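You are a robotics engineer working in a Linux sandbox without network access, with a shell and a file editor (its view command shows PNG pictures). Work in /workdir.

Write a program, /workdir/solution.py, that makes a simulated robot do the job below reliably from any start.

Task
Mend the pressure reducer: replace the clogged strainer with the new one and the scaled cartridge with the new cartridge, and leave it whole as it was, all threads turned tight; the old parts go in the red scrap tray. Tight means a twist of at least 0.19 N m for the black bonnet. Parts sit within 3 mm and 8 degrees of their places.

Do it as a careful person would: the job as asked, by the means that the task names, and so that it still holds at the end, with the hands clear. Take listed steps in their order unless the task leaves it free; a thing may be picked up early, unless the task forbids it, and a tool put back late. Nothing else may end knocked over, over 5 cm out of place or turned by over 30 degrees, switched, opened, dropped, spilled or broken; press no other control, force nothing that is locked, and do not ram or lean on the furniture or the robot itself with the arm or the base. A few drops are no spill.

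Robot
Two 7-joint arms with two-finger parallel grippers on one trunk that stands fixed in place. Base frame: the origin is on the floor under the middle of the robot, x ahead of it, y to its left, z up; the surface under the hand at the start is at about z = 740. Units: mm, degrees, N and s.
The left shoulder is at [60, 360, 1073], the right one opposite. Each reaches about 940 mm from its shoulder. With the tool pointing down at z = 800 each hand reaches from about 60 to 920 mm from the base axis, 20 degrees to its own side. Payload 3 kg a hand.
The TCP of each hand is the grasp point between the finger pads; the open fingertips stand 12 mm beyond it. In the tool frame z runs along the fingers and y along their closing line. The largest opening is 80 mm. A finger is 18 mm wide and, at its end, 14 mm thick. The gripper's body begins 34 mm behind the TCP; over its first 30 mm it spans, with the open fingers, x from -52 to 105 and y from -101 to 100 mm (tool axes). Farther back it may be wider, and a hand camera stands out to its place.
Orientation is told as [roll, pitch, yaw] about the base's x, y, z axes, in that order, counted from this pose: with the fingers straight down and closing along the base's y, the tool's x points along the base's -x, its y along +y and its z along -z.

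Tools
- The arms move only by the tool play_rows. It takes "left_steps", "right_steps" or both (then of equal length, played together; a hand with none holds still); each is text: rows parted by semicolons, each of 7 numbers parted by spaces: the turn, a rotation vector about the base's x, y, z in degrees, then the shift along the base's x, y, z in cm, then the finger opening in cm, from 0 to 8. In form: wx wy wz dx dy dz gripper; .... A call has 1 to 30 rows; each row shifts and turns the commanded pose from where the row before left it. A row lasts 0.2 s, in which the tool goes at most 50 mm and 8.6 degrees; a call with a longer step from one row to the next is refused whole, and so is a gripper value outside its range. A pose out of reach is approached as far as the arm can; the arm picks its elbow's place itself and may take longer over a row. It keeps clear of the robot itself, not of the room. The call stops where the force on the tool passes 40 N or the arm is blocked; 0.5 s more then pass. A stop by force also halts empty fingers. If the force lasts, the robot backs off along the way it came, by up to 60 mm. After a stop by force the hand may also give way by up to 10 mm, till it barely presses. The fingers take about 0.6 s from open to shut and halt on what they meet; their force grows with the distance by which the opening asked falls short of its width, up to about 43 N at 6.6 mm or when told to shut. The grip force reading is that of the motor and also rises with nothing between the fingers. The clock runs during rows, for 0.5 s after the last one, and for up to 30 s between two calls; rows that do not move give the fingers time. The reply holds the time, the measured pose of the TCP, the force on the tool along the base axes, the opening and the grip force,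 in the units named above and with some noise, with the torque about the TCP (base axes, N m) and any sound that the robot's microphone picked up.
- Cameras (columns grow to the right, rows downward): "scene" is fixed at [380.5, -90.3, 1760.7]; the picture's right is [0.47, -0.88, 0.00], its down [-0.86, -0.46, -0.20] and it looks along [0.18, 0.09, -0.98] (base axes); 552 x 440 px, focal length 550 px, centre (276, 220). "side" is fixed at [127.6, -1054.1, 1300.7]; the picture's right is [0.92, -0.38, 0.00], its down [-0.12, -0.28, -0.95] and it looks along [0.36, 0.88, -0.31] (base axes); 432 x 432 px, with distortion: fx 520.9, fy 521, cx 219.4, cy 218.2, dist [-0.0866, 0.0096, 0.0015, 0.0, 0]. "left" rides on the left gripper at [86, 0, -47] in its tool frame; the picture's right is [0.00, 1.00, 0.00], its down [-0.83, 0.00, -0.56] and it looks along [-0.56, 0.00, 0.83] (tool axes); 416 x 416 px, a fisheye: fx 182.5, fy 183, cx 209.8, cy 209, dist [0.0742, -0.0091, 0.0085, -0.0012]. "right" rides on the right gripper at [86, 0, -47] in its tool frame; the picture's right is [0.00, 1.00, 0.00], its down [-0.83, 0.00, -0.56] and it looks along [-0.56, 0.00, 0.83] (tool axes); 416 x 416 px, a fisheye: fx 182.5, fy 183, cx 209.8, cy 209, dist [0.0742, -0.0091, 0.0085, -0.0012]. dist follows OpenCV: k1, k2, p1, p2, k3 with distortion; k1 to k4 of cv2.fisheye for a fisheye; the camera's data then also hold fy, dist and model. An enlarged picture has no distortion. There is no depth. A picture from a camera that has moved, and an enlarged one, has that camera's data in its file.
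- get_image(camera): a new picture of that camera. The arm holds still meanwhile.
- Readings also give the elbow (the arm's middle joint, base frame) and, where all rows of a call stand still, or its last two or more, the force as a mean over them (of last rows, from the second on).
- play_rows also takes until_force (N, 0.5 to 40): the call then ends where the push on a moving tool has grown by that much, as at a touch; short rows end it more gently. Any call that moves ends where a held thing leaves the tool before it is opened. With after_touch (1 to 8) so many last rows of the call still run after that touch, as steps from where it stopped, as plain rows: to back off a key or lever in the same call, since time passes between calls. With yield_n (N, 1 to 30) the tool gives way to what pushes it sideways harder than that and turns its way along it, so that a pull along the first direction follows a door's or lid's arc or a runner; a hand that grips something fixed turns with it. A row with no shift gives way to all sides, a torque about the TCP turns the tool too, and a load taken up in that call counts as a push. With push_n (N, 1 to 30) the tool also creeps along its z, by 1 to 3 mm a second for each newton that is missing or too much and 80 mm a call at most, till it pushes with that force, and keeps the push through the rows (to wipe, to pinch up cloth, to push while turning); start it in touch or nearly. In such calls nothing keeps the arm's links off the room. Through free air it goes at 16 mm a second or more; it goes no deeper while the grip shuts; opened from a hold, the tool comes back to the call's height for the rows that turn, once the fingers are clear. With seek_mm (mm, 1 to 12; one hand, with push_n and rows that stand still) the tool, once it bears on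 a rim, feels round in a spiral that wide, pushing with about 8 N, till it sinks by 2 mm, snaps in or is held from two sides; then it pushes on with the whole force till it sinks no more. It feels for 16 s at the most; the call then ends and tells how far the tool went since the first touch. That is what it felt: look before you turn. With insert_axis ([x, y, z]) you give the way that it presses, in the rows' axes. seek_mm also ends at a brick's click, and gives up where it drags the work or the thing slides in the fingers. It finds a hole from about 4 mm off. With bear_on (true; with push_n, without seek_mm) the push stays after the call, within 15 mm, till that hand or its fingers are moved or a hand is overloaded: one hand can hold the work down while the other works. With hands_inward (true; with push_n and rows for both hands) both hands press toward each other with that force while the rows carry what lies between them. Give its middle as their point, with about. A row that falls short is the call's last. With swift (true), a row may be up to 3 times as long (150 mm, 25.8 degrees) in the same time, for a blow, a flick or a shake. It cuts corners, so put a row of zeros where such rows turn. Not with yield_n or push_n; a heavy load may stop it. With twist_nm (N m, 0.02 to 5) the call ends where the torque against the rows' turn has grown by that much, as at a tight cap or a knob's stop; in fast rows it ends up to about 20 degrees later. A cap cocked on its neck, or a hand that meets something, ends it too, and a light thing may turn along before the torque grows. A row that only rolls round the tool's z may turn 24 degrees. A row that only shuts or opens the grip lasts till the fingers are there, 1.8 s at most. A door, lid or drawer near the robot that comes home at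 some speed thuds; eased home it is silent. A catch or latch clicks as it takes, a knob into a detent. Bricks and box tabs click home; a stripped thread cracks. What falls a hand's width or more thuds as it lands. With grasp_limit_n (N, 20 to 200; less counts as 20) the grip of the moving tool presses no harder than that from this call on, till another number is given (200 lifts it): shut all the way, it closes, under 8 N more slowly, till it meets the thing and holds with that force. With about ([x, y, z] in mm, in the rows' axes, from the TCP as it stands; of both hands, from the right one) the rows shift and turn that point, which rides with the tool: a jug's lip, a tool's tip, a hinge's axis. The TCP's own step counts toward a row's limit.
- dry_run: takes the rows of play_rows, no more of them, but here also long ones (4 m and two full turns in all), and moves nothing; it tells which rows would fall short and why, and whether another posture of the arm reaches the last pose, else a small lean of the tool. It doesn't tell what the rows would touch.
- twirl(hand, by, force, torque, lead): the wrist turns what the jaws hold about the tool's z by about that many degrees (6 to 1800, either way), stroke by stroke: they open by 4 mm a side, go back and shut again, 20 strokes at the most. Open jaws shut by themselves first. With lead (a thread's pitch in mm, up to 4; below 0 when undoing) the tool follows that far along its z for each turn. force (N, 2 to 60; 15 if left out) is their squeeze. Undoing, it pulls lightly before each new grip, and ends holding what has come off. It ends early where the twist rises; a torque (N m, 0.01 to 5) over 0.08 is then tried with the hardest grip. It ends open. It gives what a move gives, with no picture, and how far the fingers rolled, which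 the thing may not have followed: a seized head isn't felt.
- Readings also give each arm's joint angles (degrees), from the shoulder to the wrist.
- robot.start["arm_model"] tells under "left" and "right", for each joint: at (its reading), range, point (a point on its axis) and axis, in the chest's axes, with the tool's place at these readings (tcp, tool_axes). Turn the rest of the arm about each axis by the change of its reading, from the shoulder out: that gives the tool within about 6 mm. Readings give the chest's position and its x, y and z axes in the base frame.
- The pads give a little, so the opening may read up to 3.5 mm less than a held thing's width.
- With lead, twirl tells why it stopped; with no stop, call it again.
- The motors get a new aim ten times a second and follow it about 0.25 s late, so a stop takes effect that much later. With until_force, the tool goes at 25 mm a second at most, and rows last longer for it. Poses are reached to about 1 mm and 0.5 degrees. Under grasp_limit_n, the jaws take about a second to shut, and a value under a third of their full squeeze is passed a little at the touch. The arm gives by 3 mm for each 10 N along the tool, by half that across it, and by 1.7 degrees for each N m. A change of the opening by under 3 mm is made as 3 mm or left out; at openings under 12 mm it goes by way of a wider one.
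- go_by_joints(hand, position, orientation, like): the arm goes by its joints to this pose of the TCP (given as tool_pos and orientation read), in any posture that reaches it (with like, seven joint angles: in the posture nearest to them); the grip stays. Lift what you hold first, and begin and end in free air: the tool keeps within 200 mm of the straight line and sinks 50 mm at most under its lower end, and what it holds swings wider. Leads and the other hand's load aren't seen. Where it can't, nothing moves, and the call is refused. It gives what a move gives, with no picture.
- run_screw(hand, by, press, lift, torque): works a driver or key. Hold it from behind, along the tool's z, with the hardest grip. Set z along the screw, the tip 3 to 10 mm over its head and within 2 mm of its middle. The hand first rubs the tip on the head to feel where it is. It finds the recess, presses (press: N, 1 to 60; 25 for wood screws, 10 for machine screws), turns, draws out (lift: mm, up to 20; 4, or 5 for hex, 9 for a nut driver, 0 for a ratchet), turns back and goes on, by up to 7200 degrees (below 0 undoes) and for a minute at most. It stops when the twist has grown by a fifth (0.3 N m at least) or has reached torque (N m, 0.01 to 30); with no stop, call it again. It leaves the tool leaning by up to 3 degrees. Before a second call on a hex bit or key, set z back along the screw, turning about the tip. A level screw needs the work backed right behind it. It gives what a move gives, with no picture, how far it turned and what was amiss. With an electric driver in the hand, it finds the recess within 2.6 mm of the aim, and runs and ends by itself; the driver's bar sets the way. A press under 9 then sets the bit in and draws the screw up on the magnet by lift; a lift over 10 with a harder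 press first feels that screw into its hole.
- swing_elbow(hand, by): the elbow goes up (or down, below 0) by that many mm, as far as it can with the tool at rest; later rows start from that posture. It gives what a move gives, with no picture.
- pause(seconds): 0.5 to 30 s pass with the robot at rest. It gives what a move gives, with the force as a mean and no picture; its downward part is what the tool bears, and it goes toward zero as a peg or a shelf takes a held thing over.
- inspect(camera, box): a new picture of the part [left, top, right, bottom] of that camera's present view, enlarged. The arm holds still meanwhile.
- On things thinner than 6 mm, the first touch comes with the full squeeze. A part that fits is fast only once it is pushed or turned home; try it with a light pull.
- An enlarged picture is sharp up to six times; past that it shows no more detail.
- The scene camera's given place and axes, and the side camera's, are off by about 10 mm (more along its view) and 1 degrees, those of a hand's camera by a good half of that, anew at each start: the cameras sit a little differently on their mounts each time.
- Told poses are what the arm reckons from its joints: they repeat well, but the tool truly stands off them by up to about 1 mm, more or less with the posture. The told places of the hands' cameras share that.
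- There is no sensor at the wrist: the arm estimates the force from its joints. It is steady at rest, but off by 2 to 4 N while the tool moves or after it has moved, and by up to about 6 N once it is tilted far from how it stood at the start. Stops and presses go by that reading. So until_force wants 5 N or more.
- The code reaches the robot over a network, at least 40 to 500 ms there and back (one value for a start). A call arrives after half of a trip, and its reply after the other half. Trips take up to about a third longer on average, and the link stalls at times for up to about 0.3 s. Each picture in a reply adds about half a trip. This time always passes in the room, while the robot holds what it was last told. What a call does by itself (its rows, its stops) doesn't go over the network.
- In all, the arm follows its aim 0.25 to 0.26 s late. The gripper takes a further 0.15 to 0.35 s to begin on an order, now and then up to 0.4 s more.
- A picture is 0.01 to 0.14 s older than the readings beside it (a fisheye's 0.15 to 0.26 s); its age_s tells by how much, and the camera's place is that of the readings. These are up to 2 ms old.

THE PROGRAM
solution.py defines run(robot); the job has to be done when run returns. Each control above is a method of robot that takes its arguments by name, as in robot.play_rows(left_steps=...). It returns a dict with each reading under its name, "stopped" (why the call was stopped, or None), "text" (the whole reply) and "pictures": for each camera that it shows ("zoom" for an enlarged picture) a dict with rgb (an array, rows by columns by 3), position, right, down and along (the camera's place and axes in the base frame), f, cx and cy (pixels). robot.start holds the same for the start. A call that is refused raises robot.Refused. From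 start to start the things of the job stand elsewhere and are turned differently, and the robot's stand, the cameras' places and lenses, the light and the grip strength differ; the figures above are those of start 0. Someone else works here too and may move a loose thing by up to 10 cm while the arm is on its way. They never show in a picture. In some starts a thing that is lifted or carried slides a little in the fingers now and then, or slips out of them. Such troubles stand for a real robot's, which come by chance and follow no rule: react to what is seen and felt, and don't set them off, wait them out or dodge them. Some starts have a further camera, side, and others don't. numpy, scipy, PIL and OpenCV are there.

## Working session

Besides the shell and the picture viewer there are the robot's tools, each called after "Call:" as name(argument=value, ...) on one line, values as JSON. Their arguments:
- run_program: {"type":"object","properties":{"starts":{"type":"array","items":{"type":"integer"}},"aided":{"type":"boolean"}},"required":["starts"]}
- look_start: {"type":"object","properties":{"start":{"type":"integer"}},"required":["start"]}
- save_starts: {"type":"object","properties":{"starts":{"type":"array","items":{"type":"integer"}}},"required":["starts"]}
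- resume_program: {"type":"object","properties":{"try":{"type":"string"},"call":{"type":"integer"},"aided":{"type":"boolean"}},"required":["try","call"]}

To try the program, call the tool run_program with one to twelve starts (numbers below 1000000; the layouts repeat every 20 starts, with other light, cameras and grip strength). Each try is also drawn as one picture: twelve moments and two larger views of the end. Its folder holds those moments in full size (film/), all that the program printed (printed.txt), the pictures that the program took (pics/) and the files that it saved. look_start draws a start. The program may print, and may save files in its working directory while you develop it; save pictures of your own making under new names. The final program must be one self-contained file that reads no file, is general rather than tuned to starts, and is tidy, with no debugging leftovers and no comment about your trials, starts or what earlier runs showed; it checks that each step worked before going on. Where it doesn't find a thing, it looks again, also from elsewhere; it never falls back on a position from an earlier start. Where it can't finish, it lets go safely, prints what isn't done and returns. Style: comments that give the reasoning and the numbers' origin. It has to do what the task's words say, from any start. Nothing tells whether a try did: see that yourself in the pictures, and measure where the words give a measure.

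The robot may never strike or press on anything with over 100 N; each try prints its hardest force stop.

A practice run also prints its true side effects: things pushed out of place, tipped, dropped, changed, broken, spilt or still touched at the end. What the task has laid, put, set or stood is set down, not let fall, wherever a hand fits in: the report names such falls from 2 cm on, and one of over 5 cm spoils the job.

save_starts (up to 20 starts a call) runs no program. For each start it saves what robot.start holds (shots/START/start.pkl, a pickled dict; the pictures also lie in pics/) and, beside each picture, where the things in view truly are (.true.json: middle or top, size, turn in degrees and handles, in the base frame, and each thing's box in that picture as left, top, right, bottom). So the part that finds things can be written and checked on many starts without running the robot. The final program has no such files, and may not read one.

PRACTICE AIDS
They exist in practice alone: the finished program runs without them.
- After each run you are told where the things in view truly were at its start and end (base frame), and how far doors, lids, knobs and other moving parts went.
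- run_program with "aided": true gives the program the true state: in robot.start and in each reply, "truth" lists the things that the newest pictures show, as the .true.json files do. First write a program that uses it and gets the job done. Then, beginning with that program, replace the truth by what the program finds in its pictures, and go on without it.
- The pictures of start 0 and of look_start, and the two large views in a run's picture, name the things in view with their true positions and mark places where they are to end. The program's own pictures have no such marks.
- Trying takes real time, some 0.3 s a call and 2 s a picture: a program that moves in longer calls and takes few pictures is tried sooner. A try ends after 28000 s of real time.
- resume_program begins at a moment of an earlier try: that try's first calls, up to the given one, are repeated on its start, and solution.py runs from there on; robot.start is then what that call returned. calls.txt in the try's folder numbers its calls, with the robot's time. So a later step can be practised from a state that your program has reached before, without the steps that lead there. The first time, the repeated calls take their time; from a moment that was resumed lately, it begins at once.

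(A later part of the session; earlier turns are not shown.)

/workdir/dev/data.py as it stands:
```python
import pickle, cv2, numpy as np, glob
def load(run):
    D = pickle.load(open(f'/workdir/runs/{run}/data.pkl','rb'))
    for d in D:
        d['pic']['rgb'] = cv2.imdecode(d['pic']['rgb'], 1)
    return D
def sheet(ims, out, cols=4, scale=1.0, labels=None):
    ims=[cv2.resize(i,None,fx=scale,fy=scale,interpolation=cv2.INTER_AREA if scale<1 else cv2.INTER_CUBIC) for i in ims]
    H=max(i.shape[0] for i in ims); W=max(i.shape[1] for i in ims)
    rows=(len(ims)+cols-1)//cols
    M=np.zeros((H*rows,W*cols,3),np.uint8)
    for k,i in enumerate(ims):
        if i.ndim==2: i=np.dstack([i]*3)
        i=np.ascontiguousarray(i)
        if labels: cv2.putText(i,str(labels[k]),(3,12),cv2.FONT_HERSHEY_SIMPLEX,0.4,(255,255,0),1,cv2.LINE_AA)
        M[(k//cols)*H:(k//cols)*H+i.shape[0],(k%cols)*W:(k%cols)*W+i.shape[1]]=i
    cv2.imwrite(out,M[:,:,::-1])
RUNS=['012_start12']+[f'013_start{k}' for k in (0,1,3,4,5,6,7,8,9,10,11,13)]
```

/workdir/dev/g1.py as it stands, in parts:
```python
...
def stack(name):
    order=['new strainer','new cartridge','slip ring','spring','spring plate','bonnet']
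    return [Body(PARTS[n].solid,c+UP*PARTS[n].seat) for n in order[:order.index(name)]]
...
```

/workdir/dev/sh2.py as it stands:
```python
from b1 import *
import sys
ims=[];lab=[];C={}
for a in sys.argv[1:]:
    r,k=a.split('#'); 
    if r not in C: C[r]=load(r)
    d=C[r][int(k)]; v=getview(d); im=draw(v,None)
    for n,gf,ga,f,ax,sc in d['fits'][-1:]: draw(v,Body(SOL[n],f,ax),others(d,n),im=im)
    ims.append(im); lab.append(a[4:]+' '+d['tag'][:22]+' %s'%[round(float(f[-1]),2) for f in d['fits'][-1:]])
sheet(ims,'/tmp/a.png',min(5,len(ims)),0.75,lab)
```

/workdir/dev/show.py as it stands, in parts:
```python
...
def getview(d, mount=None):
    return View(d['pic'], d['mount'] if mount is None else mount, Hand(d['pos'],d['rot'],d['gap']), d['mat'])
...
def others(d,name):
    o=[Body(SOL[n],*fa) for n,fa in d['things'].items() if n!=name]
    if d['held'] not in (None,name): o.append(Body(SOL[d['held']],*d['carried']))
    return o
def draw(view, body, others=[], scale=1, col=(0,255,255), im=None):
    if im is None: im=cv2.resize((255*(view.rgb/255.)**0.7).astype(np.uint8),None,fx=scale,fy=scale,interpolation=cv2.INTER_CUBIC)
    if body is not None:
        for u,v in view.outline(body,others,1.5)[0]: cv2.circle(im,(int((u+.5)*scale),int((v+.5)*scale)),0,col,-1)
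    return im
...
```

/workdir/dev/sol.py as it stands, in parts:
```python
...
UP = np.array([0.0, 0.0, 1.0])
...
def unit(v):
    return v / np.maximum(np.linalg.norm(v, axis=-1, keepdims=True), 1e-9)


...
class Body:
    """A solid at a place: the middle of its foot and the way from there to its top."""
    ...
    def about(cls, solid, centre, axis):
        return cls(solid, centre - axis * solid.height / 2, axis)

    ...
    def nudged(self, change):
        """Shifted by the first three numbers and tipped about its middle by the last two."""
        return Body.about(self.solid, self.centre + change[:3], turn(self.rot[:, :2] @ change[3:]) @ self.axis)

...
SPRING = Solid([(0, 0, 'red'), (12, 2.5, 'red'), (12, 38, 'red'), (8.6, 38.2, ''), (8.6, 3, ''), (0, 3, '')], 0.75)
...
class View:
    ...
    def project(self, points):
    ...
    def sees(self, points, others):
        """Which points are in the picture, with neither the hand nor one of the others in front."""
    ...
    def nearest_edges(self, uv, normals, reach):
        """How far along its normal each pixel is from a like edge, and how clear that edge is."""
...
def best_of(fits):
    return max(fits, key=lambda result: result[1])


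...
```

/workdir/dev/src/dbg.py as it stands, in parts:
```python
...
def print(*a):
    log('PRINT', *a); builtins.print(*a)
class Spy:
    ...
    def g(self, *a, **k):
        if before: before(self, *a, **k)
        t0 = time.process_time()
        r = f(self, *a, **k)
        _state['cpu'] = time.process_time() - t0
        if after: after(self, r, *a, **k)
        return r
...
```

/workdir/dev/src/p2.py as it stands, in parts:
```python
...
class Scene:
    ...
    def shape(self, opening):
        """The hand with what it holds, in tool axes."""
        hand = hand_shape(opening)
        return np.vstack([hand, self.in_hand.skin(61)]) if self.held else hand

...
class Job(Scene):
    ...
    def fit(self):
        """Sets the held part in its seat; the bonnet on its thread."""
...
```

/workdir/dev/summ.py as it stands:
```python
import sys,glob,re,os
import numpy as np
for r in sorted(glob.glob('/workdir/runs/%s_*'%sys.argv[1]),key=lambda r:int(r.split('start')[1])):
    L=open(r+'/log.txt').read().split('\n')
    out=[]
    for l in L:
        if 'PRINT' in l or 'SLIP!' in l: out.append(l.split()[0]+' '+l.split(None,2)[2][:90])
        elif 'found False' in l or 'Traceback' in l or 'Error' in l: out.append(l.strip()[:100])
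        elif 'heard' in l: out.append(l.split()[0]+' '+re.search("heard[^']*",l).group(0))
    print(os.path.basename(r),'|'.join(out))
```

```bash
cd /workdir; python dev/summ.py 024 | cut -c1-600; for s in 2; do echo == $s; grep -A75 'SLIP!' runs/024_start$s/log.txt | cut -c1-170 | head -62; done
```

```text
024_start1 435.8 slip ring [663.4, 2.4, 777.7]|435.8 Trouble: the held thing left the tool|502.9 heard: thud|504.1 spring [531.2, -136.0, 895.8]|504.1 Trouble: the held thing left the tool|575.4 heard: thud|576.6 spring [530.1, -105.3, 896.6]|576.6 Trouble: the held thing left the tool|695.0 Trouble: it is not where it was|762.9 Trouble: it is not where it was|1107.6 Done.
024_start2 423.6 old strainer [502.5, 91.9, 864.6]|423.6 Trouble: the held thing left the tool|462.8 heard: thud|462.8 Trouble: the fingers missed it|591.2   found False cpu 110.76|591.2 Stopped: the old strainer is nowhere to be seen. Not done: scrap the old strainer, fit the
024_start5 477.5 new cartridge [564.8, -26.6, 891.6]|477.5 Trouble: the held thing left the tool|528.1 new cartridge [574.3, 5.7, 812.0]|528.1 Trouble: the held thing left the tool|557.7 Stopped: there is no room for the hand at the new cartridge. Not done: fit the new cartrid
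024_start7 265.6 heard: thud|266.8 spring [601.9, -202.7, 895.3]|266.8 Trouble: the held thing left the tool|389.6 new strainer [437.7, -47.8, 841.8]|389.6 Trouble: the held thing left the tool|501.1 Trouble: it needs another grasp|512.3 Trouble: it needs another grasp|759.6 Done.
024_start9 404.6 new cartridge [409.2, -42.6, 889.8]|404.6 Trouble: the held thing left the tool|522.1 heard: thud|523.4 spring plate [515.7, -37.0, 903.0]|523.4 Trouble: the held thing left the tool|655.9 spring plate [385.0, -65.8, 810.7]|655.9 Trouble: the held thing left the tool|706.0 Trouble: it is not where it was|722.1 Stopped: there is no room for the hand at the spring. Not done: fit the spring, fit the sp
024_start10 239.5 Trouble: the new strainer may have been moved|562.4 new cartridge [566.6, 28.0, 889.5]|562.4 Trouble: the held thing left the tool|594.3 Trouble: the spring may have been moved|637.3 Trouble: stopped in row 5 (right hand): the held thing left the tool|757.4 new cartridge [554.4, -93.0, 836.1]|757.4 Trouble: the held thing left the tool|870.5 new cartridge [630.2, -65.2, 819.7]|870.5 Trouble: the held thing left the tool|973.7 Trouble: it needs another grasp|1355.7 Done.
024_start11 281.2 heard: thud|282.8 slip ring [732.8, -54.9, 869.8]|282.8 Trouble: the held thing left the tool|318.0 Trouble: the tray has been moved|447.0 heard: thud|448.4 slip ring [624.5, -63.9, 870.9]|448.4 Trouble: the held thing left the tool|542.2 spring [549.8, -101.3, 897.7]|542.2 Trouble: the held thing left the tool|802.2 Done.
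024_start13 466.2 Trouble: the slip ring may have been moved|761.8 Done.
== 2
 423.6 SLIP! old strainer [502.5, 91.9, 864.6]
 423.6 PRINT Trouble: the held thing left the tool
 423.6 RECOVER OLD STRAINER r [502.5  91.9 864.6] [  0.1  -0.1 -24.8] 0.0
 429.3 FIND OLD STRAINER r [502.4  91.7 895.1] [  0.1  -0.1 -24.8] 20.1
 429.3     idn #77 old strainer sc 0.16 foot [515.8 -10.  824. ] tilt 121.5 hd -50 shift [-8.6 12.4  6.9] err [103.5 -45.8  56.8] 80
 429.3     idn #78 old strainer sc 0.55 foot [404.5  17.7 752. ] tilt 80.0 hd 14 shift [ 0.2 -6.6 -3.5] err [ 0.2 -0.8 -1.6] 80
 429.3     idn #79 old strainer sc 0.54 foot [404.5  17.9 752.2] tilt 80.0 hd 14 shift [ -7.8 -18.5  -9.8] err [ 0.2 -0.6 -1.4] 80
 429.3     idn #80 old strainer sc 0.2 foot [591.1 239.  779.6] tilt 119.5 hd 180 shift [15.1 -1.8  4.6] err [151.1 216.1  13. ] 80
 429.3     idn #81 old strainer sc 0.55 foot [404.5  17.8 752.2] tilt 80.1 hd 14 shift [-15.8   5.4  -1. ] err [ 0.2 -0.7 -1.4] 80
 429.3   confirm r [502.4  91.7 895.1] [  0.1  -0.1 -24.8] 20.1
 447.6     idn #82 old strainer sc 0.51 foot [404.7  18.2 752. ] tilt 80.1 hd 13 shift [ 0.2  0.4 -0.2] err [ 0.4 -0.3 -1.6] 80
 447.6   found True cpu 16.9
 447.6 PICK OLD STRAINER r [423.2  21.7 866.4] [-0.1  0.   0. ] 20.1
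 447.6     chose NONE
 447.6     chose NONE
 447.6     chose [437.9  25.6 760.8] [  0.   15.  -31.6] cost 20.77 clear 4
 455.5     fit #84 old strainer sc 0.49 foot [404.6  18.2 752.7] tilt 81.3 hd 13 shift [ 0.1 -0.1  0.3] err [ 0.4 -0.5 -1.3] 80
 462.8      >> [437.8, 25.5, 761.1] [0.1, 14.8, -32.0] 0.0 [-0.4, 0.7, 0.6] ['heard: thud']
 462.8 PRINT Trouble: the fingers missed it
 462.8 RECOVER OLD STRAINER r [437.8  25.5 761.1] [  0.1  14.8 -32. ] 0.0
 468.3 FIND OLD STRAINER r [437.5  25.4 790.8] [  0.1  14.8 -32. ] 20.1
 472.3     idn #87 old strainer sc 0.1 foot [526.6 -31.5 783.4] tilt 2.1 shift [-9.1  3.8 -4. ] err [ -530.1 -1495.4   785.9] 80
 472.3     idn #88 old strainer sc 0.21 foot [628.  312.9 775.1] tilt 119.6 hd 167 shift [ 0.4 -4.2  6.5] err [ -444.6 -1147.3   748.4] 80
 472.3     idn #89 old strainer sc 0.2 foot [627.  313.1 776. ] tilt 121.5 hd 164 shift [ -0.  -11.1   4.4] err [ -445.  -1146.3   748.8] 80
 472.3     idn #90 old strainer sc 0.2 foot [545.  223.8 748.9] tilt 48.5 hd 0 shift [-3.5 -5.1 -0.3] err [ -496.4 -1240.2   744.8] 80
 472.3     idn #91 old strainer sc 0.21 foot [584.5 221.5 751.6] tilt 36.7 hd 1 shift [-10.9   8.9   1.8] err [ -459.9 -1242.2   750.2] 80
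 472.3     idn #92 old strainer sc 0.2 foot [627.8 312.9 775.1] tilt 119.6 hd 168 shift [-3.8  7.7  0.1] err [ -444.8 -1147.4   748.5] 80
 496.9     idn #94 old strainer sc 0.08 foot [538.4 -34.7 793.1] tilt 1.7 shift [2.8 0.4 5.6] err [ -518.2 -1498.7   795.5] 80
 496.9     idn #95 old strainer sc 0.27 foot [629.2 233.1 762.4] tilt 98.5 hd 173 shift [-1.  18.6 -5.9] err [ -445.9 -1228.5   742.5] 80
 496.9     idn #96 old strainer sc 0.17 foot [677.7 230.  767.5] tilt 106.5 hd 177 shift [-0.  18.2 -3.5] err [ -397.  -1232.9   744.9] 80
 496.9     idn #97 old strainer sc 0.14 foot [558.7 233.4 758.4] tilt 80.2 hd 0 shift [-5.1 20.4  0.3] err [ -478.1 -1230.7   744.7] 80
 514.5     idn #99 old strainer sc 0.13 foot [538.3 -33.8 787.4] tilt 12.4 hd -168 shift [-0.8  0.4 -0.4] err [ -521.8 -1498.7   789.5] 80
 514.5     idn #100 old strainer sc 0.21 foot [643.3 225.3 752.4] tilt 56.3 hd 0 shift [-15.5   8.3   4.3] err [ -396.5 -1238.8   746.2] 80
 514.5     idn #101 old strainer sc 0.44 foot [601.  234.4 747.2] tilt 62.4 hd 0 shift [ 7.2 17.4 -9.2] err [ -437.7 -1229.7   739.2] 80
 514.5     idn #102 old strainer sc 0.15 foot [638.4 232.5 753.3] tilt 55.1 hd 0 shift [-12.7  15.6  -0.9] err [ -401.6 -1231.5   747.5] 80
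 514.5     idn #103 old strainer sc 0.15 foot [558.5 231.5 752.1] tilt 66.8 hd 0 shift [13.3  6.6 -5.7] err [ -479.6 -1232.5   742.7] 80
 514.5     idn #104 old strainer sc 0.18 foot [627.7 341.2 746.5] tilt 37.2 hd -110 shift [-3.4 13.2 -3.4] err [ -432.4 -1133.9   745. ] 80
 539.1     idn #106 old strainer sc 0.08 foot [529.4 -25.4 790.1] tilt 8.3 shift [-2.8  9.7  2.5] err [ -523.8 -1489.4   792.4] 80
 539.1     idn #107 old strainer sc 0.21 foot [683.2 233.6 769.3] tilt 109.2 hd -179 shift [-10.3  16.3  -2.5] err [ -391.3 -1230.8   745.9] 80
 539.1     idn #108 old strainer sc 0.25 foot [594.  233.7 751.9] tilt 66.8 hd 1 shift [ 0.9 17.2 -2.5] err [ -444.1 -1229.9   742.6] 80
 539.1     idn #109 old strainer sc 0.21 foot [567.8 238.5 754.4] tilt 76.5 hd -1 shift [ 7.7 21.1 -6.4] err [ -469.3 -1226.    742. ] 80
 559.6     idn #111 old strainer sc 0.15 foot [534.9 -42.5 825.5] tilt 178.8 hd 158 shift [-0.5 -7.2 -0.9] err [ -521.5 -1506.3   789. ] 80
 559.6     idn #112 old strainer sc 0.17 foot [626.  239.2 749.6] tilt 49.1 hd -124 shift [-13.3  18.1   3.5] err [ -438.3 -1237.    745.4] 80
 559.6     idn #113 old strainer sc 0.26 foot [599.7 227.1 752.6] tilt 66.8 hd 5 shift [-9.5 11.7 -5.1] err [ -438.4 -1235.4   743.3] 80
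 559.6     idn #114 old strainer sc 0.12 foot [639.2 301.6 747.8] tilt 82.0 hd 171 shift [ -6.9  -8.2 -11.5] err [ -435.9 -1159.3   733.6] 80
 576.7     idn #116 old strainer sc 0.2 foot [535.9 -46.1 785.9] tilt 3.7 shift [  2.1 -11.3  -1.5] err [ -518.8 -1510.4   788.4] 80
 576.7     idn #117 old strainer sc 0.13 foot [625.6 242.4 751.9] tilt 49.6 hd -113 shift [-7.2 15.8  2.4] err [ -436.1 -1235.3   747.5] 80
 576.7     idn #118 old strainer sc 0.13 foot [672.  238.4 755.1] tilt 51.8 hd -120 shift [-10.7  12.3   5. ] err [ -391.7 -1238.8   750.1] 80
 591.2     idn #120 old strainer sc 0.16 foot [634.1 322.5 770.6] tilt 120.3 hd 180 shift [-5.7  5.8  1.9] err [ -438.7 -1141.4   743.8] 80
 591.2     idn #121 old strainer sc 0.36 foot [591.8 226.1 753.4] tilt 55.1 hd -2 shift [-3.2  8.7 -0.8] err [ -448.2 -1238.4   747.6] 80
 591.2     idn #122 old strainer sc 0.18 foot [638.  314.3 770.1] tilt 105.8 hd 169 shift [-7.5  0.9  3.4] err [ -436.4 -1146.3   747.8] 80
 591.2     idn #123 old strainer sc 0.28 foot [445.1 155.2 745.4] tilt 0.5 shift [13.9 18.4 -4.5] err [ -611.1 -1308.8   747.9] 80
 591.2     idn #124 old strainer sc 0.13 foot [552.1 222.9 748.5] tilt 49.1 hd 0 shift [-0.2  1.9 -4.1] err [ -489.1 -1241.3   744.3] 80
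 591.2   found False cpu 110.76
 591.2 PRINT Stopped: the old strainer is nowhere to be seen. Not done: scrap the old strainer, fit the new strainer, fit the new cartridge, fit the slip ring, fit the sp
 609.5 END bonnet [632.0, -83.0, 791.0] 0
 609.5 END spring [661.0, -194.0, 760.0] 0
 609.5 END spring plate [583.0, -194.0, 751.0] 0
 609.5 END slip ring [647.0, 61.0, 744.0] 0
 609.5 END old cartridge [444.0, 156.0, 773.0] 0
 609.5 END old strainer [1056.0, 1464.0, 17.0] 80
 609.5 END new strainer [450.0, -19.0, 759.0] 0
```

```bash
cd /workdir && for s in 5 9; do echo == $s; grep -v 'END\|dry' runs/024_start$s/log.txt | cut -c1-170 | tail -42; done
```

```text
== 5
 498.4     chose [574.8   5.8 765.7] [ 0.  30.  56.5] cost 38.41 clear 0
 507.7     fit #89 new cartridge sc 0.73 foot [555.1 -23.4 776.7] tilt 122.1 hd 57 shift [ 0.   0.8 -0.8] err [-0.2  1.5  0.1] 122
 515.3   park new cartridge r [574.3   6.  763.3] [ 0.2 29.7 56.6] 36.4
 515.3     chose [441.9 154.  774.1] [  0.  -30.8  80. ] cost 1.27 clear 16
 515.3   spot [-48. 160.   0.] [  0.  -30.8  80. ] cpu 7.63
 528.1 SLIP! new cartridge [574.3, 5.7, 812.0]
 528.1 PRINT Trouble: the held thing left the tool
 528.1 RECOVER NEW CARTRIDGE r [574.3   5.7 812. ] [ 0.2 29.7 56.6] 0.0
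 534.0 FIND NEW CARTRIDGE r [574.4   5.9 841.3] [ 0.2 29.6 56.6] 20.1
 534.0     idn #91 new cartridge sc 0.18 foot [490.  -67.3 746.4] tilt 0.6 shift [ 0.7 -0.7 -0.3] err [-44.3 -54.3  18.9] 77
 534.0     idn #92 new cartridge sc 0.29 foot [495.5 -31.1 747.8] tilt 5.2 shift [-17.2  24.9   1. ] err [-38.2 -20.7  20.2] 77
 534.0     idn #93 new cartridge sc 0.46 foot [531.5 -40.7 751.1] tilt 77.1 hd 85 shift [  1.3  14.5 -12.5] err [0.3 0.9 0.7] 77
 534.0     idn #94 new cartridge sc 0.17 foot [517.5  13.3 782.3] tilt 121.8 hd 102 shift [-4.8  8.3 -9.4] err [-21.8  50.8   9.8] 77
 534.0   confirm r [574.4   5.9 841.3] [ 0.2 29.6 56.6] 20.1
 552.3     idn #95 new cartridge sc 0.47 foot [531.3 -41.1 750.9] tilt 76.9 hd 85 shift [-0.5 -0.4 -0.1] err [-0.2  0.5  0.6] 77
 552.3   found True cpu 14.57
 552.3   recheck new strainer r [534.2 -11.3 867.2] [ 0.1  0.2 -0.1] 20.1
 552.3   confirm r [534.2 -11.3 867.2] [ 0.1  0.2 -0.1] 20.1
 557.7     idn #96 new strainer sc 0.7 foot [484.4 -34.7 785. ] tilt 0.3 shift [-0.  -0.2  0.2] err [-0.5  0.4  1.5] 0
 557.7 PICK NEW CARTRIDGE r [484.5 -34.8 903.7] [0.1 0.2 0. ] 20.1
 557.7     chose NONE
 557.7     chose NONE
 557.7     chose NONE
 557.7     chose NONE
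 557.7     chose NONE
 557.7     chose NONE
 557.7     chose NONE
 557.7     chose NONE
 557.7     chose NONE
 557.7     chose NONE
 557.7     chose NONE
 557.7     chose NONE
 557.7     chose NONE
 557.7     chose NONE
 557.7     chose NONE
 557.7     chose NONE
 557.7     chose NONE
 557.7     chose NONE
 557.7     chose NONE
 557.7     chose NONE
 557.7     chose NONE
 557.7 PRINT Stopped: there is no room for the hand at the new cartridge. Not done: fit the new cartridge, fit the slip ring, fit the spring, fit the spring plate, fit th
== 9
 673.0     chose [493.1  64.7 853.9] [  0.  -15.    8.1] cost 7.9 clear 4
 675.7     fit #140 spring sc 0.5 foot [504.7  64.4 834.4] tilt 37.0 hd -177 shift [-1.2 -1.  -0.6] err [ 9.3  0.8 -2.3] 0
 681.4   park spring r [492.3  63.5 852.9] [  0.1 -14.9   2.7] 23.5
 681.4     chose [549.  -95.7 762.7] [  0.   22.1 -55. ] cost 1.7 clear 16
 681.4   spot [  64. -160.    0.] [  0.   22.1 -55. ] cpu 0.39
 691.9   lower spring r [549.7 -95.7 775. ] [ -0.1  22.1 -54.9] 23.5
 691.9     fit #142 spring sc 0.37 foot [547.1 -91.6 753.8] tilt 0.4 shift [-2.2  3.1  1. ] err [ 2.1 -1.5 -6.1] 37
 695.6     fit #143 spring sc 0.34 foot [546.6 -93.1 743.2] tilt 0.5 shift [-0.9  1.7  4.4] err [ 0.7 -0.  -1.7] 37
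 695.6     fit #143 spring sc 0.35 foot [546.3 -92.8 744.5] tilt 0.8 shift [-1.3  2.2  5.7] err [ 0.3  0.5 -0.4] 37
 695.6   short by 4.14
 695.6   release spring r [550.2 -98.9 760.1] [ -0.1  22.1 -54.9] 23.5
 699.5     fit #144 spring sc 0.37 foot [548.3 -91.6 748.2] tilt 1.4 shift [1.6 0.9 3.7] err [-6.2  8.2 15.3] 90
 699.5 PICK SPRING r [550.7 -98.8 808.5] [ -0.1  22.1 -54.8] 35.6
 699.5     chose [547.5 -92.  787.4] [ 0  0 20] cost 2.11 clear 16
 706.0     fit #146 spring sc 0.25 foot [544.6 -95.8 746.9] tilt 1.0 shift [-3.4 -3.7 -1.3] err [-9.5  4.5 14. ] 90
 706.0 PRINT Trouble: it is not where it was
 706.0 RECOVER NONE r [547.1 -92.4 831.9] [ 0.1 -0.2 20. ] 35.6
 711.7 FIND SPRING r [547.8 -91.8 862.1] [-0.1  0.1 20. ] 55.7
 711.7     idn #148 spring sc 0.4 foot [ 559.9 -117.6  760.4] tilt 95.0 hd 121 shift [ 2.3 -9.4 -8.6] err [-3.8 -1.2  6.7] 90
 711.7     idn #149 spring sc 0.48 foot [ 562.7 -115.8  754.8] tilt 93.9 hd 123 shift [-8.1 -1.1 -1.6] err [-1.6  0.3  1.5] 90
 711.7     idn #150 spring sc 0.47 foot [ 562.1 -116.6  755.2] tilt 95.4 hd 121 shift [ 7.9 -9.6 -6.9] err [-1.6 -0.2  1.4] 90
 711.7     idn #151 spring sc 0.72 foot [470.4 198.4 753.9] tilt 89.5 hd 174 shift [ 2.9 15.  -1. ] err [-102.6  300.4    2.1] 90
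 711.7   confirm r [547.8 -91.8 862.1] [-0.1  0.1 20. ] 55.7
 722.1     idn #152 spring sc 0.75 foot [468.3 232.  755. ] tilt 93.1 hd -97 shift [14.5 12.7 -0.1] err [-88.  313.1   2. ] 90
 722.1   found True cpu 6.82
 722.1 PICK SPRING r [451.6 200.2 867.9] [-0.3  0.   0.1] 55.7
 722.1     chose NONE
 722.1     chose NONE
 722.1     chose NONE
 722.1     chose NONE
 722.1     chose NONE
 722.1     chose NONE
 722.1     chose NONE
 722.1     chose NONE
 722.1     chose NONE
 722.1     chose NONE
 722.1     chose NONE
 722.1     chose NONE
 722.1     chose NONE
 722.1     chose NONE
 722.1     chose NONE
 722.1 PRINT Stopped: there is no room for the hand at the spring. Not done: fit the spring, fit the spring plate, fit the bonnet, tighten the bonnet
```

```bash
cd /workdir/dev && python sh2.py 024_start2#84 024_start5#95 024_start9#140 024_start9#151 024_start9#152; grep -B3 -A22 '655.9 SLIP' ../runs/024_start9/log.txt | cut -c1-170
```

```text
 646.4     fit #134 spring plate sc 0.69 foot [385.4 -65.6 740.3] tilt 0.4 shift [-0.2  0.2 -0.1] err [-0.6  0.4  0.3] 0
 652.1   fit spring plate r [385.1 -65.6 764.9] [0.1 0.1 4.9] 12.6
 652.1     chose [484.1  65.4 890. ] [0. 0. 5.] cost 0.05 clear 20
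 655.9 SLIP! spring plate [385.0, -65.8, 810.7]
 655.9 PRINT Trouble: the held thing left the tool
 655.9 RECOVER SPRING PLATE r [385.  -65.8 810.7] [0.1 0.1 4.9] 0.0
 661.2 FIND SPRING PLATE r [385.2 -65.8 840.6] [0.1 0.1 4.9] 19.9
 661.2     idn #136 spring plate sc 0.69 foot [385.6 -65.7 740.3] tilt 0.4 shift [ 1.   0.9 -0.1] err [-0.5  0.3  0.3] 0
 661.2   confirm r [385.2 -65.8 840.6] [0.1 0.1 4.9] 19.9
 666.8     idn #137 spring plate sc 0.68 foot [385.2 -65.8 740.3] tilt 0.4 shift [-0.4 -0.1  0. ] err [-0.9  0.2  0.3] 0
 666.8   found True cpu 6.47
 666.8   recheck spring r [385.6 -65.8 867.5] [0.1 0.1 0.1] 19.9
 666.8   confirm r [385.6 -65.8 867.5] [0.1 0.1 0.1] 19.9
 673.0     idn #138 spring sc 0.73 foot [505.4  66.5 834.7] tilt 35.5 hd -172 shift [ 8.5  0.9 -0.5] err [10.4  1.9 -1.8] 0
 673.0 PICK SPRING r [486.   64.2 950.6] [-0.1 -0.3  0.1] 19.9
 673.0     chose [493.1  64.7 853.9] [  0.  -15.    8.1] cost 7.9 clear 4
 675.7     fit #140 spring sc 0.5 foot [504.7  64.4 834.4] tilt 37.0 hd -177 shift [-1.2 -1.  -0.6] err [ 9.3  0.8 -2.3] 0
 681.4   park spring r [492.3  63.5 852.9] [  0.1 -14.9   2.7] 23.5
 681.4     chose [549.  -95.7 762.7] [  0.   22.1 -55. ] cost 1.7 clear 16
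 681.4   spot [  64. -160.    0.] [  0.   22.1 -55. ] cpu 0.39
 691.9   lower spring r [549.7 -95.7 775. ] [ -0.1  22.1 -54.9] 23.5
 691.9     fit #142 spring sc 0.37 foot [547.1 -91.6 753.8] tilt 0.4 shift [-2.2  3.1  1. ] err [ 2.1 -1.5 -6.1] 37
 695.6     fit #143 spring sc 0.34 foot [546.6 -93.1 743.2] tilt 0.5 shift [-0.9  1.7  4.4] err [ 0.7 -0.  -1.7] 37
 695.6     fit #143 spring sc 0.35 foot [546.3 -92.8 744.5] tilt 0.8 shift [-1.3  2.2  5.7] err [ 0.3  0.5 -0.4] 37
 695.6   short by 4.14
 695.6   release spring r [550.2 -98.9 760.1] [ -0.1  22.1 -54.9] 23.5
```

View /tmp/a.png

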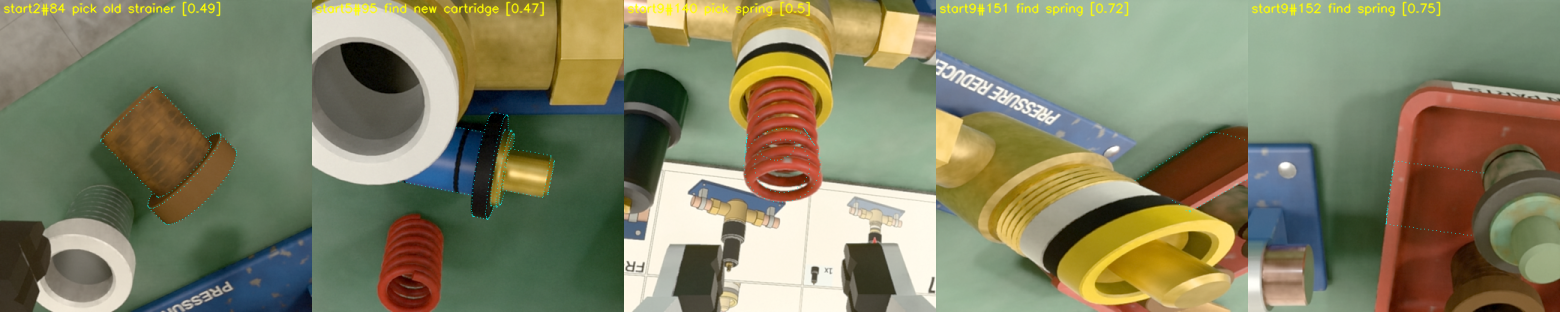

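```bash
cd /workdir/dev && cat show.py; cat > s1.py <<'EOF'
from show import *
import glob,os
ims=[];lab=[]
for a in ['023_start13#141','024_start9#148','022_start17#53','022_start17#57','022_start17#99','024_start9#138']:
    r,k=a.split('#'); d=load(r)[int(k)]; v=getview(d)
    im=v.rgb.astype(np.uint8); t=d['truth']['red valve spring']
    u=v.project(np.array(t['centre'],float)).astype(int); u=np.clip(u,110,im.shape[0]-110)
    ims.append(cv2.resize(im[u[1]-110:u[1]+110,u[0]-110:u[0]+110],None,fx=2.3,fy=2.3,interpolation=cv2.INTER_CUBIC)); lab.append(a); print(t)
sheet(ims,'/tmp/a.png',3,1,lab)
EOF
python s1.py
```

```text
import sys,pickle
from data import *
from sol import *
def getview(d, mount=None):
    return View(d['pic'], d['mount'] if mount is None else mount, Hand(d['pos'],d['rot'],d['gap']), d['mat'])
SOL={**{n:p.solid for n,p in PARTS.items()},'valve':VALVE,'pipes':PIPES}
def others(d,name):
    o=[Body(SOL[n],*fa) for n,fa in d['things'].items() if n!=name]
    if d['held'] not in (None,name): o.append(Body(SOL[d['held']],*d['carried']))
    return o
def draw(view, body, others=[], scale=1, col=(0,255,255), im=None):
    if im is None: im=cv2.resize((255*(view.rgb/255.)**0.7).astype(np.uint8),None,fx=scale,fy=scale,interpolation=cv2.INTER_CUBIC)
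    if body is not None:
        for u,v in view.outline(body,others,1.5)[0]: cv2.circle(im,(int((u+.5)*scale),int((v+.5)*scale)),0,col,-1)
    return im
if __name__=='__main__':
    D=load(sys.argv[1]); ims=[];lab=[]
    for k in map(int,sys.argv[2].split(',')):
        d=D[k]; v=getview(d); im=draw(v,None)
        if len(sys.argv)<4:
            for n,gf,ga,f,a,sc in d['fits'][-1:]: draw(v,Body(SOL[n],f,a),others(d,n),im=im)
        ims.append(im); lab.append('#%d %s %s'%(k,d['tag'],[round(float(f[-1]),2) for f in d['fits']]))
    sheet(ims,'/tmp/a.png',min(4,len(ims)),1.0,lab)
{'name': 'red valve spring', 'centre': [585.0, -156.0, 755.0], 'size': [24.0, 24.0, 40.0], 'yaw': -33.0, 'tilt': 80, 'foot_top_z': [736.0, 775.0]}
{'name': 'red valve spring', 'centre': [554.0, -100.0, 752.0], 'size': [24.0, 24.0, 40.0], 'yaw': -142.0, 'tilt': 90, 'foot_top_z': [736.0, 768.0]}
{'name': 'red valve spring', 'centre': [535.0, -35.0, 852.0], 'size': [24.0, 24.0, 40.0], 'yaw': -90.0, 'tilt': 0, 'foot_top_z': [832.0, 872.0]}
{'name': 'red valve spring', 'centre': [711.0, -73.0, 760.0], 'size': [24.0, 24.0, 40.0], 'yaw': -75.0, 'tilt': 0, 'foot_top_z': [740.0, 780.0]}
{'name': 'red valve spring', 'centre': [534.0, -37.0, 883.0], 'size': [24.0, 24.0, 40.0], 'yaw': -75.0, 'tilt': 0, 'foot_top_z': [863.0, 903.0]}
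{'name': 'red valve spring', 'centre': [484.0, 63.0, 852.0], 'size': [24.0, 24.0, 40.0], 'yaw': -104.0, 'tilt': 0, 'foot_top_z': [832.0, 872.0]}
```

View /tmp/a.png

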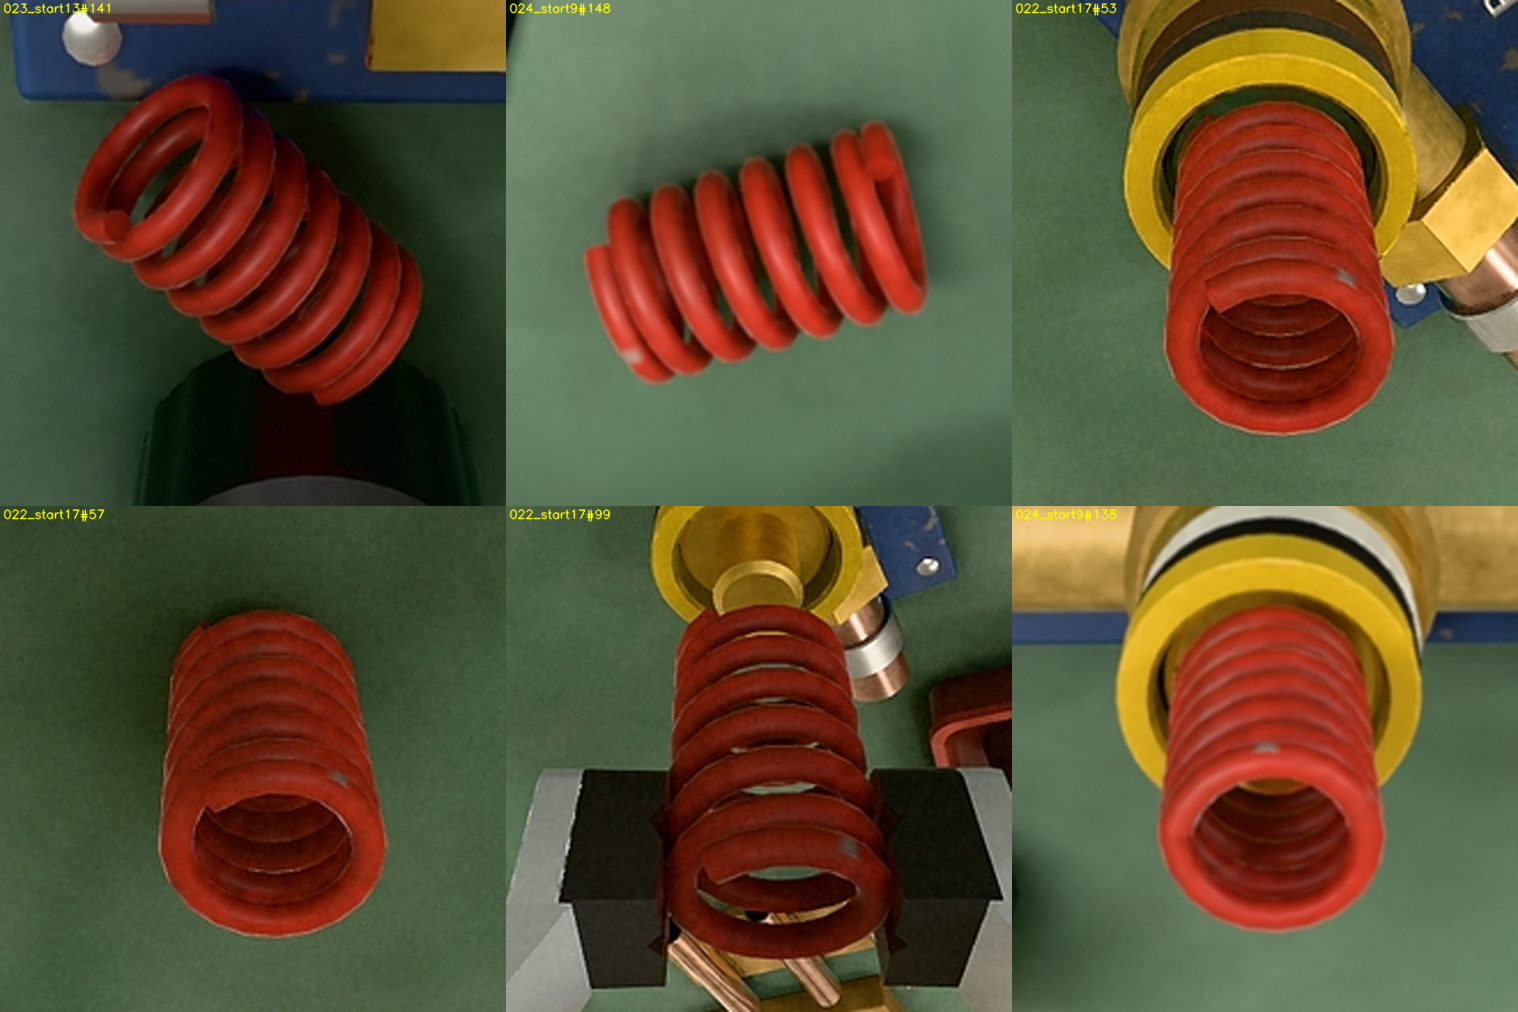

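```bash
cd /workdir/dev && cat > s2.py <<'EOF'
from show import *
import glob,os,pickle
out=[]
for r in sorted(glob.glob('/workdir/runs/02[0-4]_*')+glob.glob('/workdir/runs/019_*')):
    r=os.path.basename(r); D=load(r)
    for k,d in enumerate(D):
        if d['pic'].get('model')=='fisheye' or 'red valve spring' not in d['truth']: continue
        t=d['truth']['red valve spring']; c=np.array(t['centre'],float)
        if not (d['tag']=='shot spring' or any(f[0]=='spring' for f in d['fits'])): continue
        v=getview(d); u=v.project(c)
        d['id']='%s#%d'%(r,k); d['on']=bool(np.all(abs(u-208)<140)); out.append(d)
pickle.dump(out,open('/tmp/springs.pkl','wb'))
import collections
print(len(out),collections.Counter((d['on'],d['truth']['red valve spring']['tilt']) for d in out))
print([(d['id'],d['truth']['red valve spring']['tilt']) for d in out if d['on'] and d['truth']['red valve spring']['tilt']>5])
EOF
python s2.py; cat data.py
```

```text
288 Counter({(True, 0): 188, (True, 90): 37, (False, 90): 16, (True, 180): 12, (True, 3): 6, (True, 1): 4, (True, 2): 4, (True, 80): 4, (False, 0): 2, (True, 15): 2, (True, 48): 2, (True, 37): 2, (True, 21): 1, (True, 22): 1, (True, 89): 1, (True, 41): 1, (True, 36): 1, (True, 159): 1, (True, 165): 1, (True, 162): 1, (True, 164): 1})
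[('019_start1#68', 90), ('019_start1#70', 90), ('019_start1#72', 90), ('019_start1#74', 90), ('023_start13#138', 80), ('023_start13#139', 80), ('023_start13#140', 80), ('023_start13#141', 80), ('024_start1#103', 90), ('024_start1#104', 90), ('024_start1#107', 90), ('024_start1#109', 21), ('024_start1#110', 22), ('024_start1#118', 90), ('024_start1#119', 90), ('024_start1#122', 90), ('024_start1#123', 89), ('024_start1#125', 41), ('024_start1#126', 36), ('024_start1#127', 90), ('024_start1#129', 90), ('024_start1#130', 90), ('024_start1#131', 90), ('024_start1#161', 90), ('024_start1#162', 90), ('024_start1#164', 90), ('024_start1#166', 15), ('024_start1#167', 15), ('024_start10#108', 90), ('024_start10#109', 90), ('024_start10#170', 90), ('024_start10#172', 90), ('024_start10#173', 90), ('024_start10#175', 48), ('024_start10#176', 48), ('024_start10#177', 90), ('024_start10#179', 90), ('024_start10#180', 90), ('024_start10#182', 90), ('024_start10#184', 159), ('024_start10#185', 165), ('024_start10#186', 180), ('024_start10#188', 180), ('024_start10#190', 180), ('024_start10#191', 180), ('024_start10#192', 180), ('024_start10#195', 180), ('024_start11#105', 90), ('024_start11#106', 90), ('024_start11#107', 90), ('024_start11#108', 90), ('024_start11#109', 90), ('024_start11#112', 90), ('024_start11#114', 162), ('024_start11#115', 164), ('024_start11#116', 180), ('024_start11#118', 180), ('024_start11#120', 180), ('024_start11#121', 180), ('024_start11#122', 180), ('024_start11#125', 180), ('024_start9#142', 37), ('024_start9#143', 37), ('024_start9#144', 90), ('024_start9#146', 90), ('024_start9#148', 90), ('024_start9#149', 90), ('024_start9#150', 90)]
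import pickle, cv2, numpy as np, glob
def load(run):
    D = pickle.load(open(f'/workdir/runs/{run}/data.pkl','rb'))
    for d in D:
        d['pic']['rgb'] = cv2.imdecode(d['pic']['rgb'], 1)
    return D
def sheet(ims, out, cols=4, scale=1.0, labels=None):
    ims=[cv2.resize(i,None,fx=scale,fy=scale,interpolation=cv2.INTER_AREA if scale<1 else cv2.INTER_CUBIC) for i in ims]
    H=max(i.shape[0] for i in ims); W=max(i.shape[1] for i in ims)
    rows=(len(ims)+cols-1)//cols
    M=np.zeros((H*rows,W*cols,3),np.uint8)
    for k,i in enumerate(ims):
        if i.ndim==2: i=np.dstack([i]*3)
        i=np.ascontiguousarray(i)
        if labels: cv2.putText(i,str(labels[k]),(3,12),cv2.FONT_HERSHEY_SIMPLEX,0.4,(255,255,0),1,cv2.LINE_AA)
        M[(k//cols)*H:(k//cols)*H+i.shape[0],(k%cols)*W:(k%cols)*W+i.shape[1]]=i
    cv2.imwrite(out,M[:,:,::-1])
RUNS=['012_start12']+[f'013_start{k}' for k in (0,1,3,4,5,6,7,8,9,10,11,13)]
```

```bash
cd /workdir/dev && cat > s3.py <<'EOF'
from show import *
import pickle, sol
S=pickle.load(open('/tmp/springs.pkl','rb')); ID={d['id']:d for d in S}
class Coil(Solid):
    R,W=10.2,1.8
    TURNS,HEIGHTS=[0,0.7,6.5,7.2],[1.8,3.3,36.7,38.2]
    def __init__(s,turned):
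        s.__dict__.update(SPRING.__dict__); s.whole=1; s.turned=turned
        s.skin=s.wire(np.arange(0,s.TURNS[-1],0.01))*[1.17,1.17,1]; s.paint=np.full(len(s.skin),'red')
    def wire(s,t):
        a=2*math.pi*(t+s.turned)
        return np.stack([s.R*np.cos(a),s.R*np.sin(a),np.interp(t,s.TURNS,s.HEIGHTS)],-1)
    def inside(s,p):
        share=np.arctan2(p[...,1],p[...,0])/(2*math.pi)-s.turned
        t=share+np.round(np.interp(p[...,2],s.HEIGHTS,s.TURNS)-share)
        return np.linalg.norm(p-s.wire(np.clip(t,0,s.TURNS[-1])),axis=-1)<s.W-0.2
    def edges(s,eye,step):
        t=np.arange(0,s.TURNS[-1],step/(2*math.pi*s.R)); c=s.wire(t); T=unit(s.wire(t+0.001)-c)
        side=s.W*unit(np.cross(T,eye-c))
        return np.vstack([c+side,c-side]),np.vstack([T,T])
def cfit(v,g,o,span,tilt,n=8):
    return best_of(fit(v,Body(Coil(k/n),g.foot,g.axis),o,np.diag(span),tilt) for k in range(n))
def guess(d):
    t=d['truth']['red valve spring']; f=[f for f in d['fits'] if f[0]=='spring']
    ax=UP if t['tilt']<5 or t['tilt']>175 else unit(f[-1][4]*[1,1,0]) if t['tilt']==90 else f[-1][4]
    return Body.about(SPRING,np.array(t['centre'],float),ax)
if __name__=='__main__':
    ims=[];lab=[]
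    for a in ['023_start13#141','024_start9#148','022_start17#53','022_start17#57','022_start17#99','024_start9#138']:
        d=ID[a]; v=getview(d); g=guess(d); o=others(d,'spring')
        b,sc=cfit(v,g,o,(2,2,2),5,16)
        print(a,sc,(b.centre-g.centre).round(1),b.tilt,b.solid.turned,d['truth']['red valve spring']['yaw'])
        im=draw(v,b,o,2.3); u=np.clip(v.project(g.centre).astype(int),110,306)*23//10
        ims.append(im[u[1]-253:u[1]+253,u[0]-253:u[0]+253]); lab.append(a)
    sheet(ims,'/tmp/a.png',3,1,lab)
EOF
OMP_NUM_THREADS=1 python s3.py
```

```text
023_start13#141 0.42505305018541895 [-1.7 -0.7  0.4] 105.33141870735335 0.5625 -33.0
024_start9#148 0.4259776525017826 [-0.   0.5  0.3] 92.09036365303572 0.0 -142.0
022_start17#53 0.5326992429302959 [-1.1 -0.1 -0.1] 0.47995529883075816 0.5625 -90.0
022_start17#57 0.5423604728861642 [-1.3  0.5 -1.1] 0.4241845542419175 0.5625 -75.0
022_start17#99 0.5457384839954647 [-1.1 -0.5 -0.7] 0.4485770302841852 0.5625 -75.0
024_start9#138 0.4966737467863305 [-0.7  0.5 -0.8] 0.8161360235863901 0.5 -104.0
```

View /tmp/a.png

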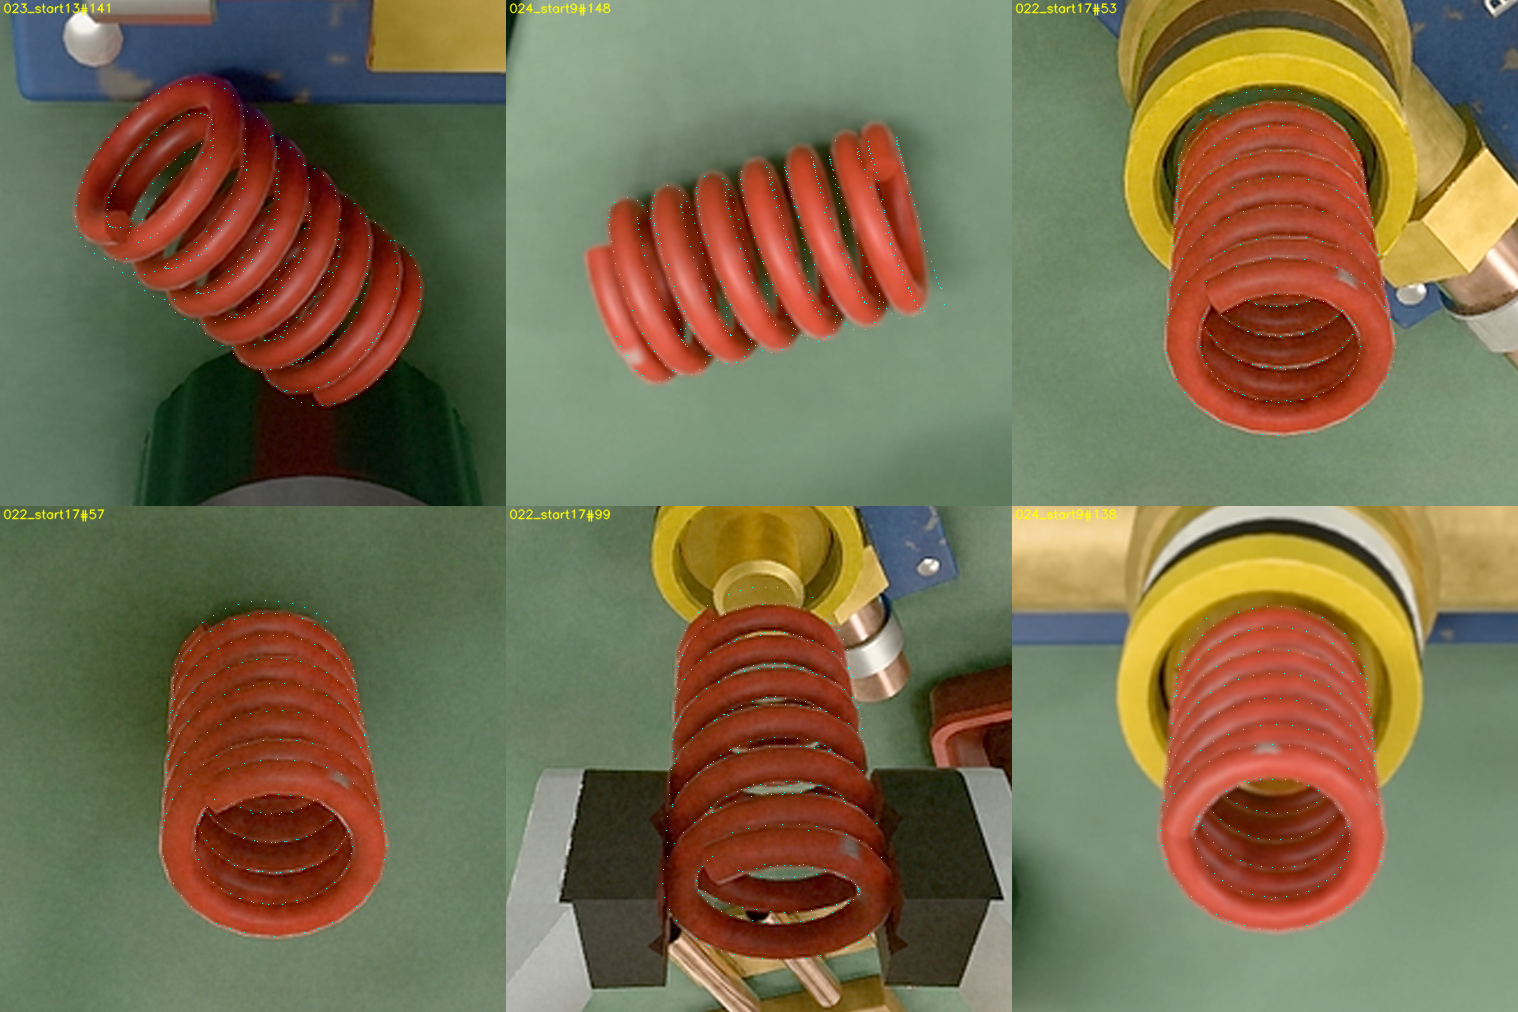

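```bash
cd /workdir/dev && cat > s4.py <<'EOF'
from s3 import *
ids=['023_start13#141','024_start9#148','022_start17#53','022_start17#57','022_start17#99','024_start9#138','019_start1#70','024_start10#173','024_start11#109','024_start11#114','024_start1#122','024_start10#175']
def setp(p):
    Coil.R,Coil.W=p[0],p[1]; N=p[5]
    Coil.TURNS=[0,p[2],N-p[2],N]; Coil.HEIGHTS=[20-p[3],20-p[4],20+p[4],20+p[3]]
p=np.array([10.2,1.8,0.7,17.8,16.3,7.0]); setp(p)
SPRING.height=40
V=[(getview(ID[a]),guess(ID[a]),others(ID[a],'spring')) for a in ids]
for it in range(3):
    B=[]
    for (v,g,o) in V:
        b,sc=cfit(v,g,o,(2,2,2),5,16); B.append(b)
    def res(x,fixed):
        setp(x[:6]); out=[]
        for k,((v,g,o),b,(t,sgn,target,nrm,w)) in enumerate(zip(V,B,fixed)):
            q=x[6+6*k:12+6*k]; bb=b.nudged(q[:5]); c=Coil(b.solid.turned+q[5]); tt=t*x[5]
            eye=(v.eye-bb.foot)@bb.rot; cc=c.wire(tt); T=unit(c.wire(tt+0.001)-cc)
            P=cc+sgn[:,None]*c.W*unit(np.cross(T,eye-cc))
            out.append(w*((v.project(bb.foot+P@bb.rot.T)-target)*nrm).sum(1)); out.append((bb.centre-g.centre)/1.0)
        return np.concatenate(out)
    fixed=[]
    for (v,g,o),b in zip(V,B):
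        c=b.solid; t=np.tile(np.arange(0.002,0.998,0.003),2); sgn=np.repeat([1,-1],len(t)//2); tt=t*p[5]
        eye=(v.eye-b.foot)@b.rot; cc=c.wire(tt); T=unit(c.wire(tt+0.001)-cc); P=b.foot+(cc+sgn[:,None]*c.W*unit(np.cross(T,eye-cc)))@b.rot.T
        s=v.sees(P,[b,*o]); uv=v.project(P); al=unit(v.project(P+0.1*T@b.rot.T)-uv); n=np.column_stack([al[:,1],-al[:,0]])
        off,m=v.nearest_edges(uv,n,3); fixed.append((t[s],sgn[s],(uv+off[:,None]*n)[s],n[s],m[s]))
    x=optimize.least_squares(res,np.concatenate([p,np.zeros(6*len(V))]),args=(fixed,),loss='cauchy',f_scale=0.5,max_nfev=15).x
    p=x[:6]; setp(p); print(p.round(2),flush=True)
ims=[]
for a,(v,g,o) in zip(ids,V):
    b,sc=cfit(v,g,o,(2,2,2),5,16); print(a,round(sc,2),(b.centre-g.centre).round(1),round(b.tilt,1),ID[a]['truth']['red valve spring']['tilt'])
    im=draw(v,b,o,2.3); u=np.clip(v.project(g.centre).astype(int),110,306)*23//10
    ims.append(im[u[1]-253:u[1]+253,u[0]-253:u[0]+253])
sheet(ims[:6],'/tmp/a.png',3,1,ids)
EOF
OMP_NUM_THREADS=1 python s4.py
```

```text
Traceback (most recent call last):
  File "/workdir/dev/s4.py", line 8, in <module>
    V=[(getview(ID[a]),guess(ID[a]),others(ID[a],'spring')) for a in ids]
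                       ~~~~~^^^^^^^
  File "/workdir/dev/s3.py", line 25, in guess
    ax=UP if t['tilt']<5 or t['tilt']>175 else unit(f[-1][4]*[1,1,0]) if t['tilt']==90 else f[-1][4]
                                                    ~^^^^
IndexError: list index out of range
```

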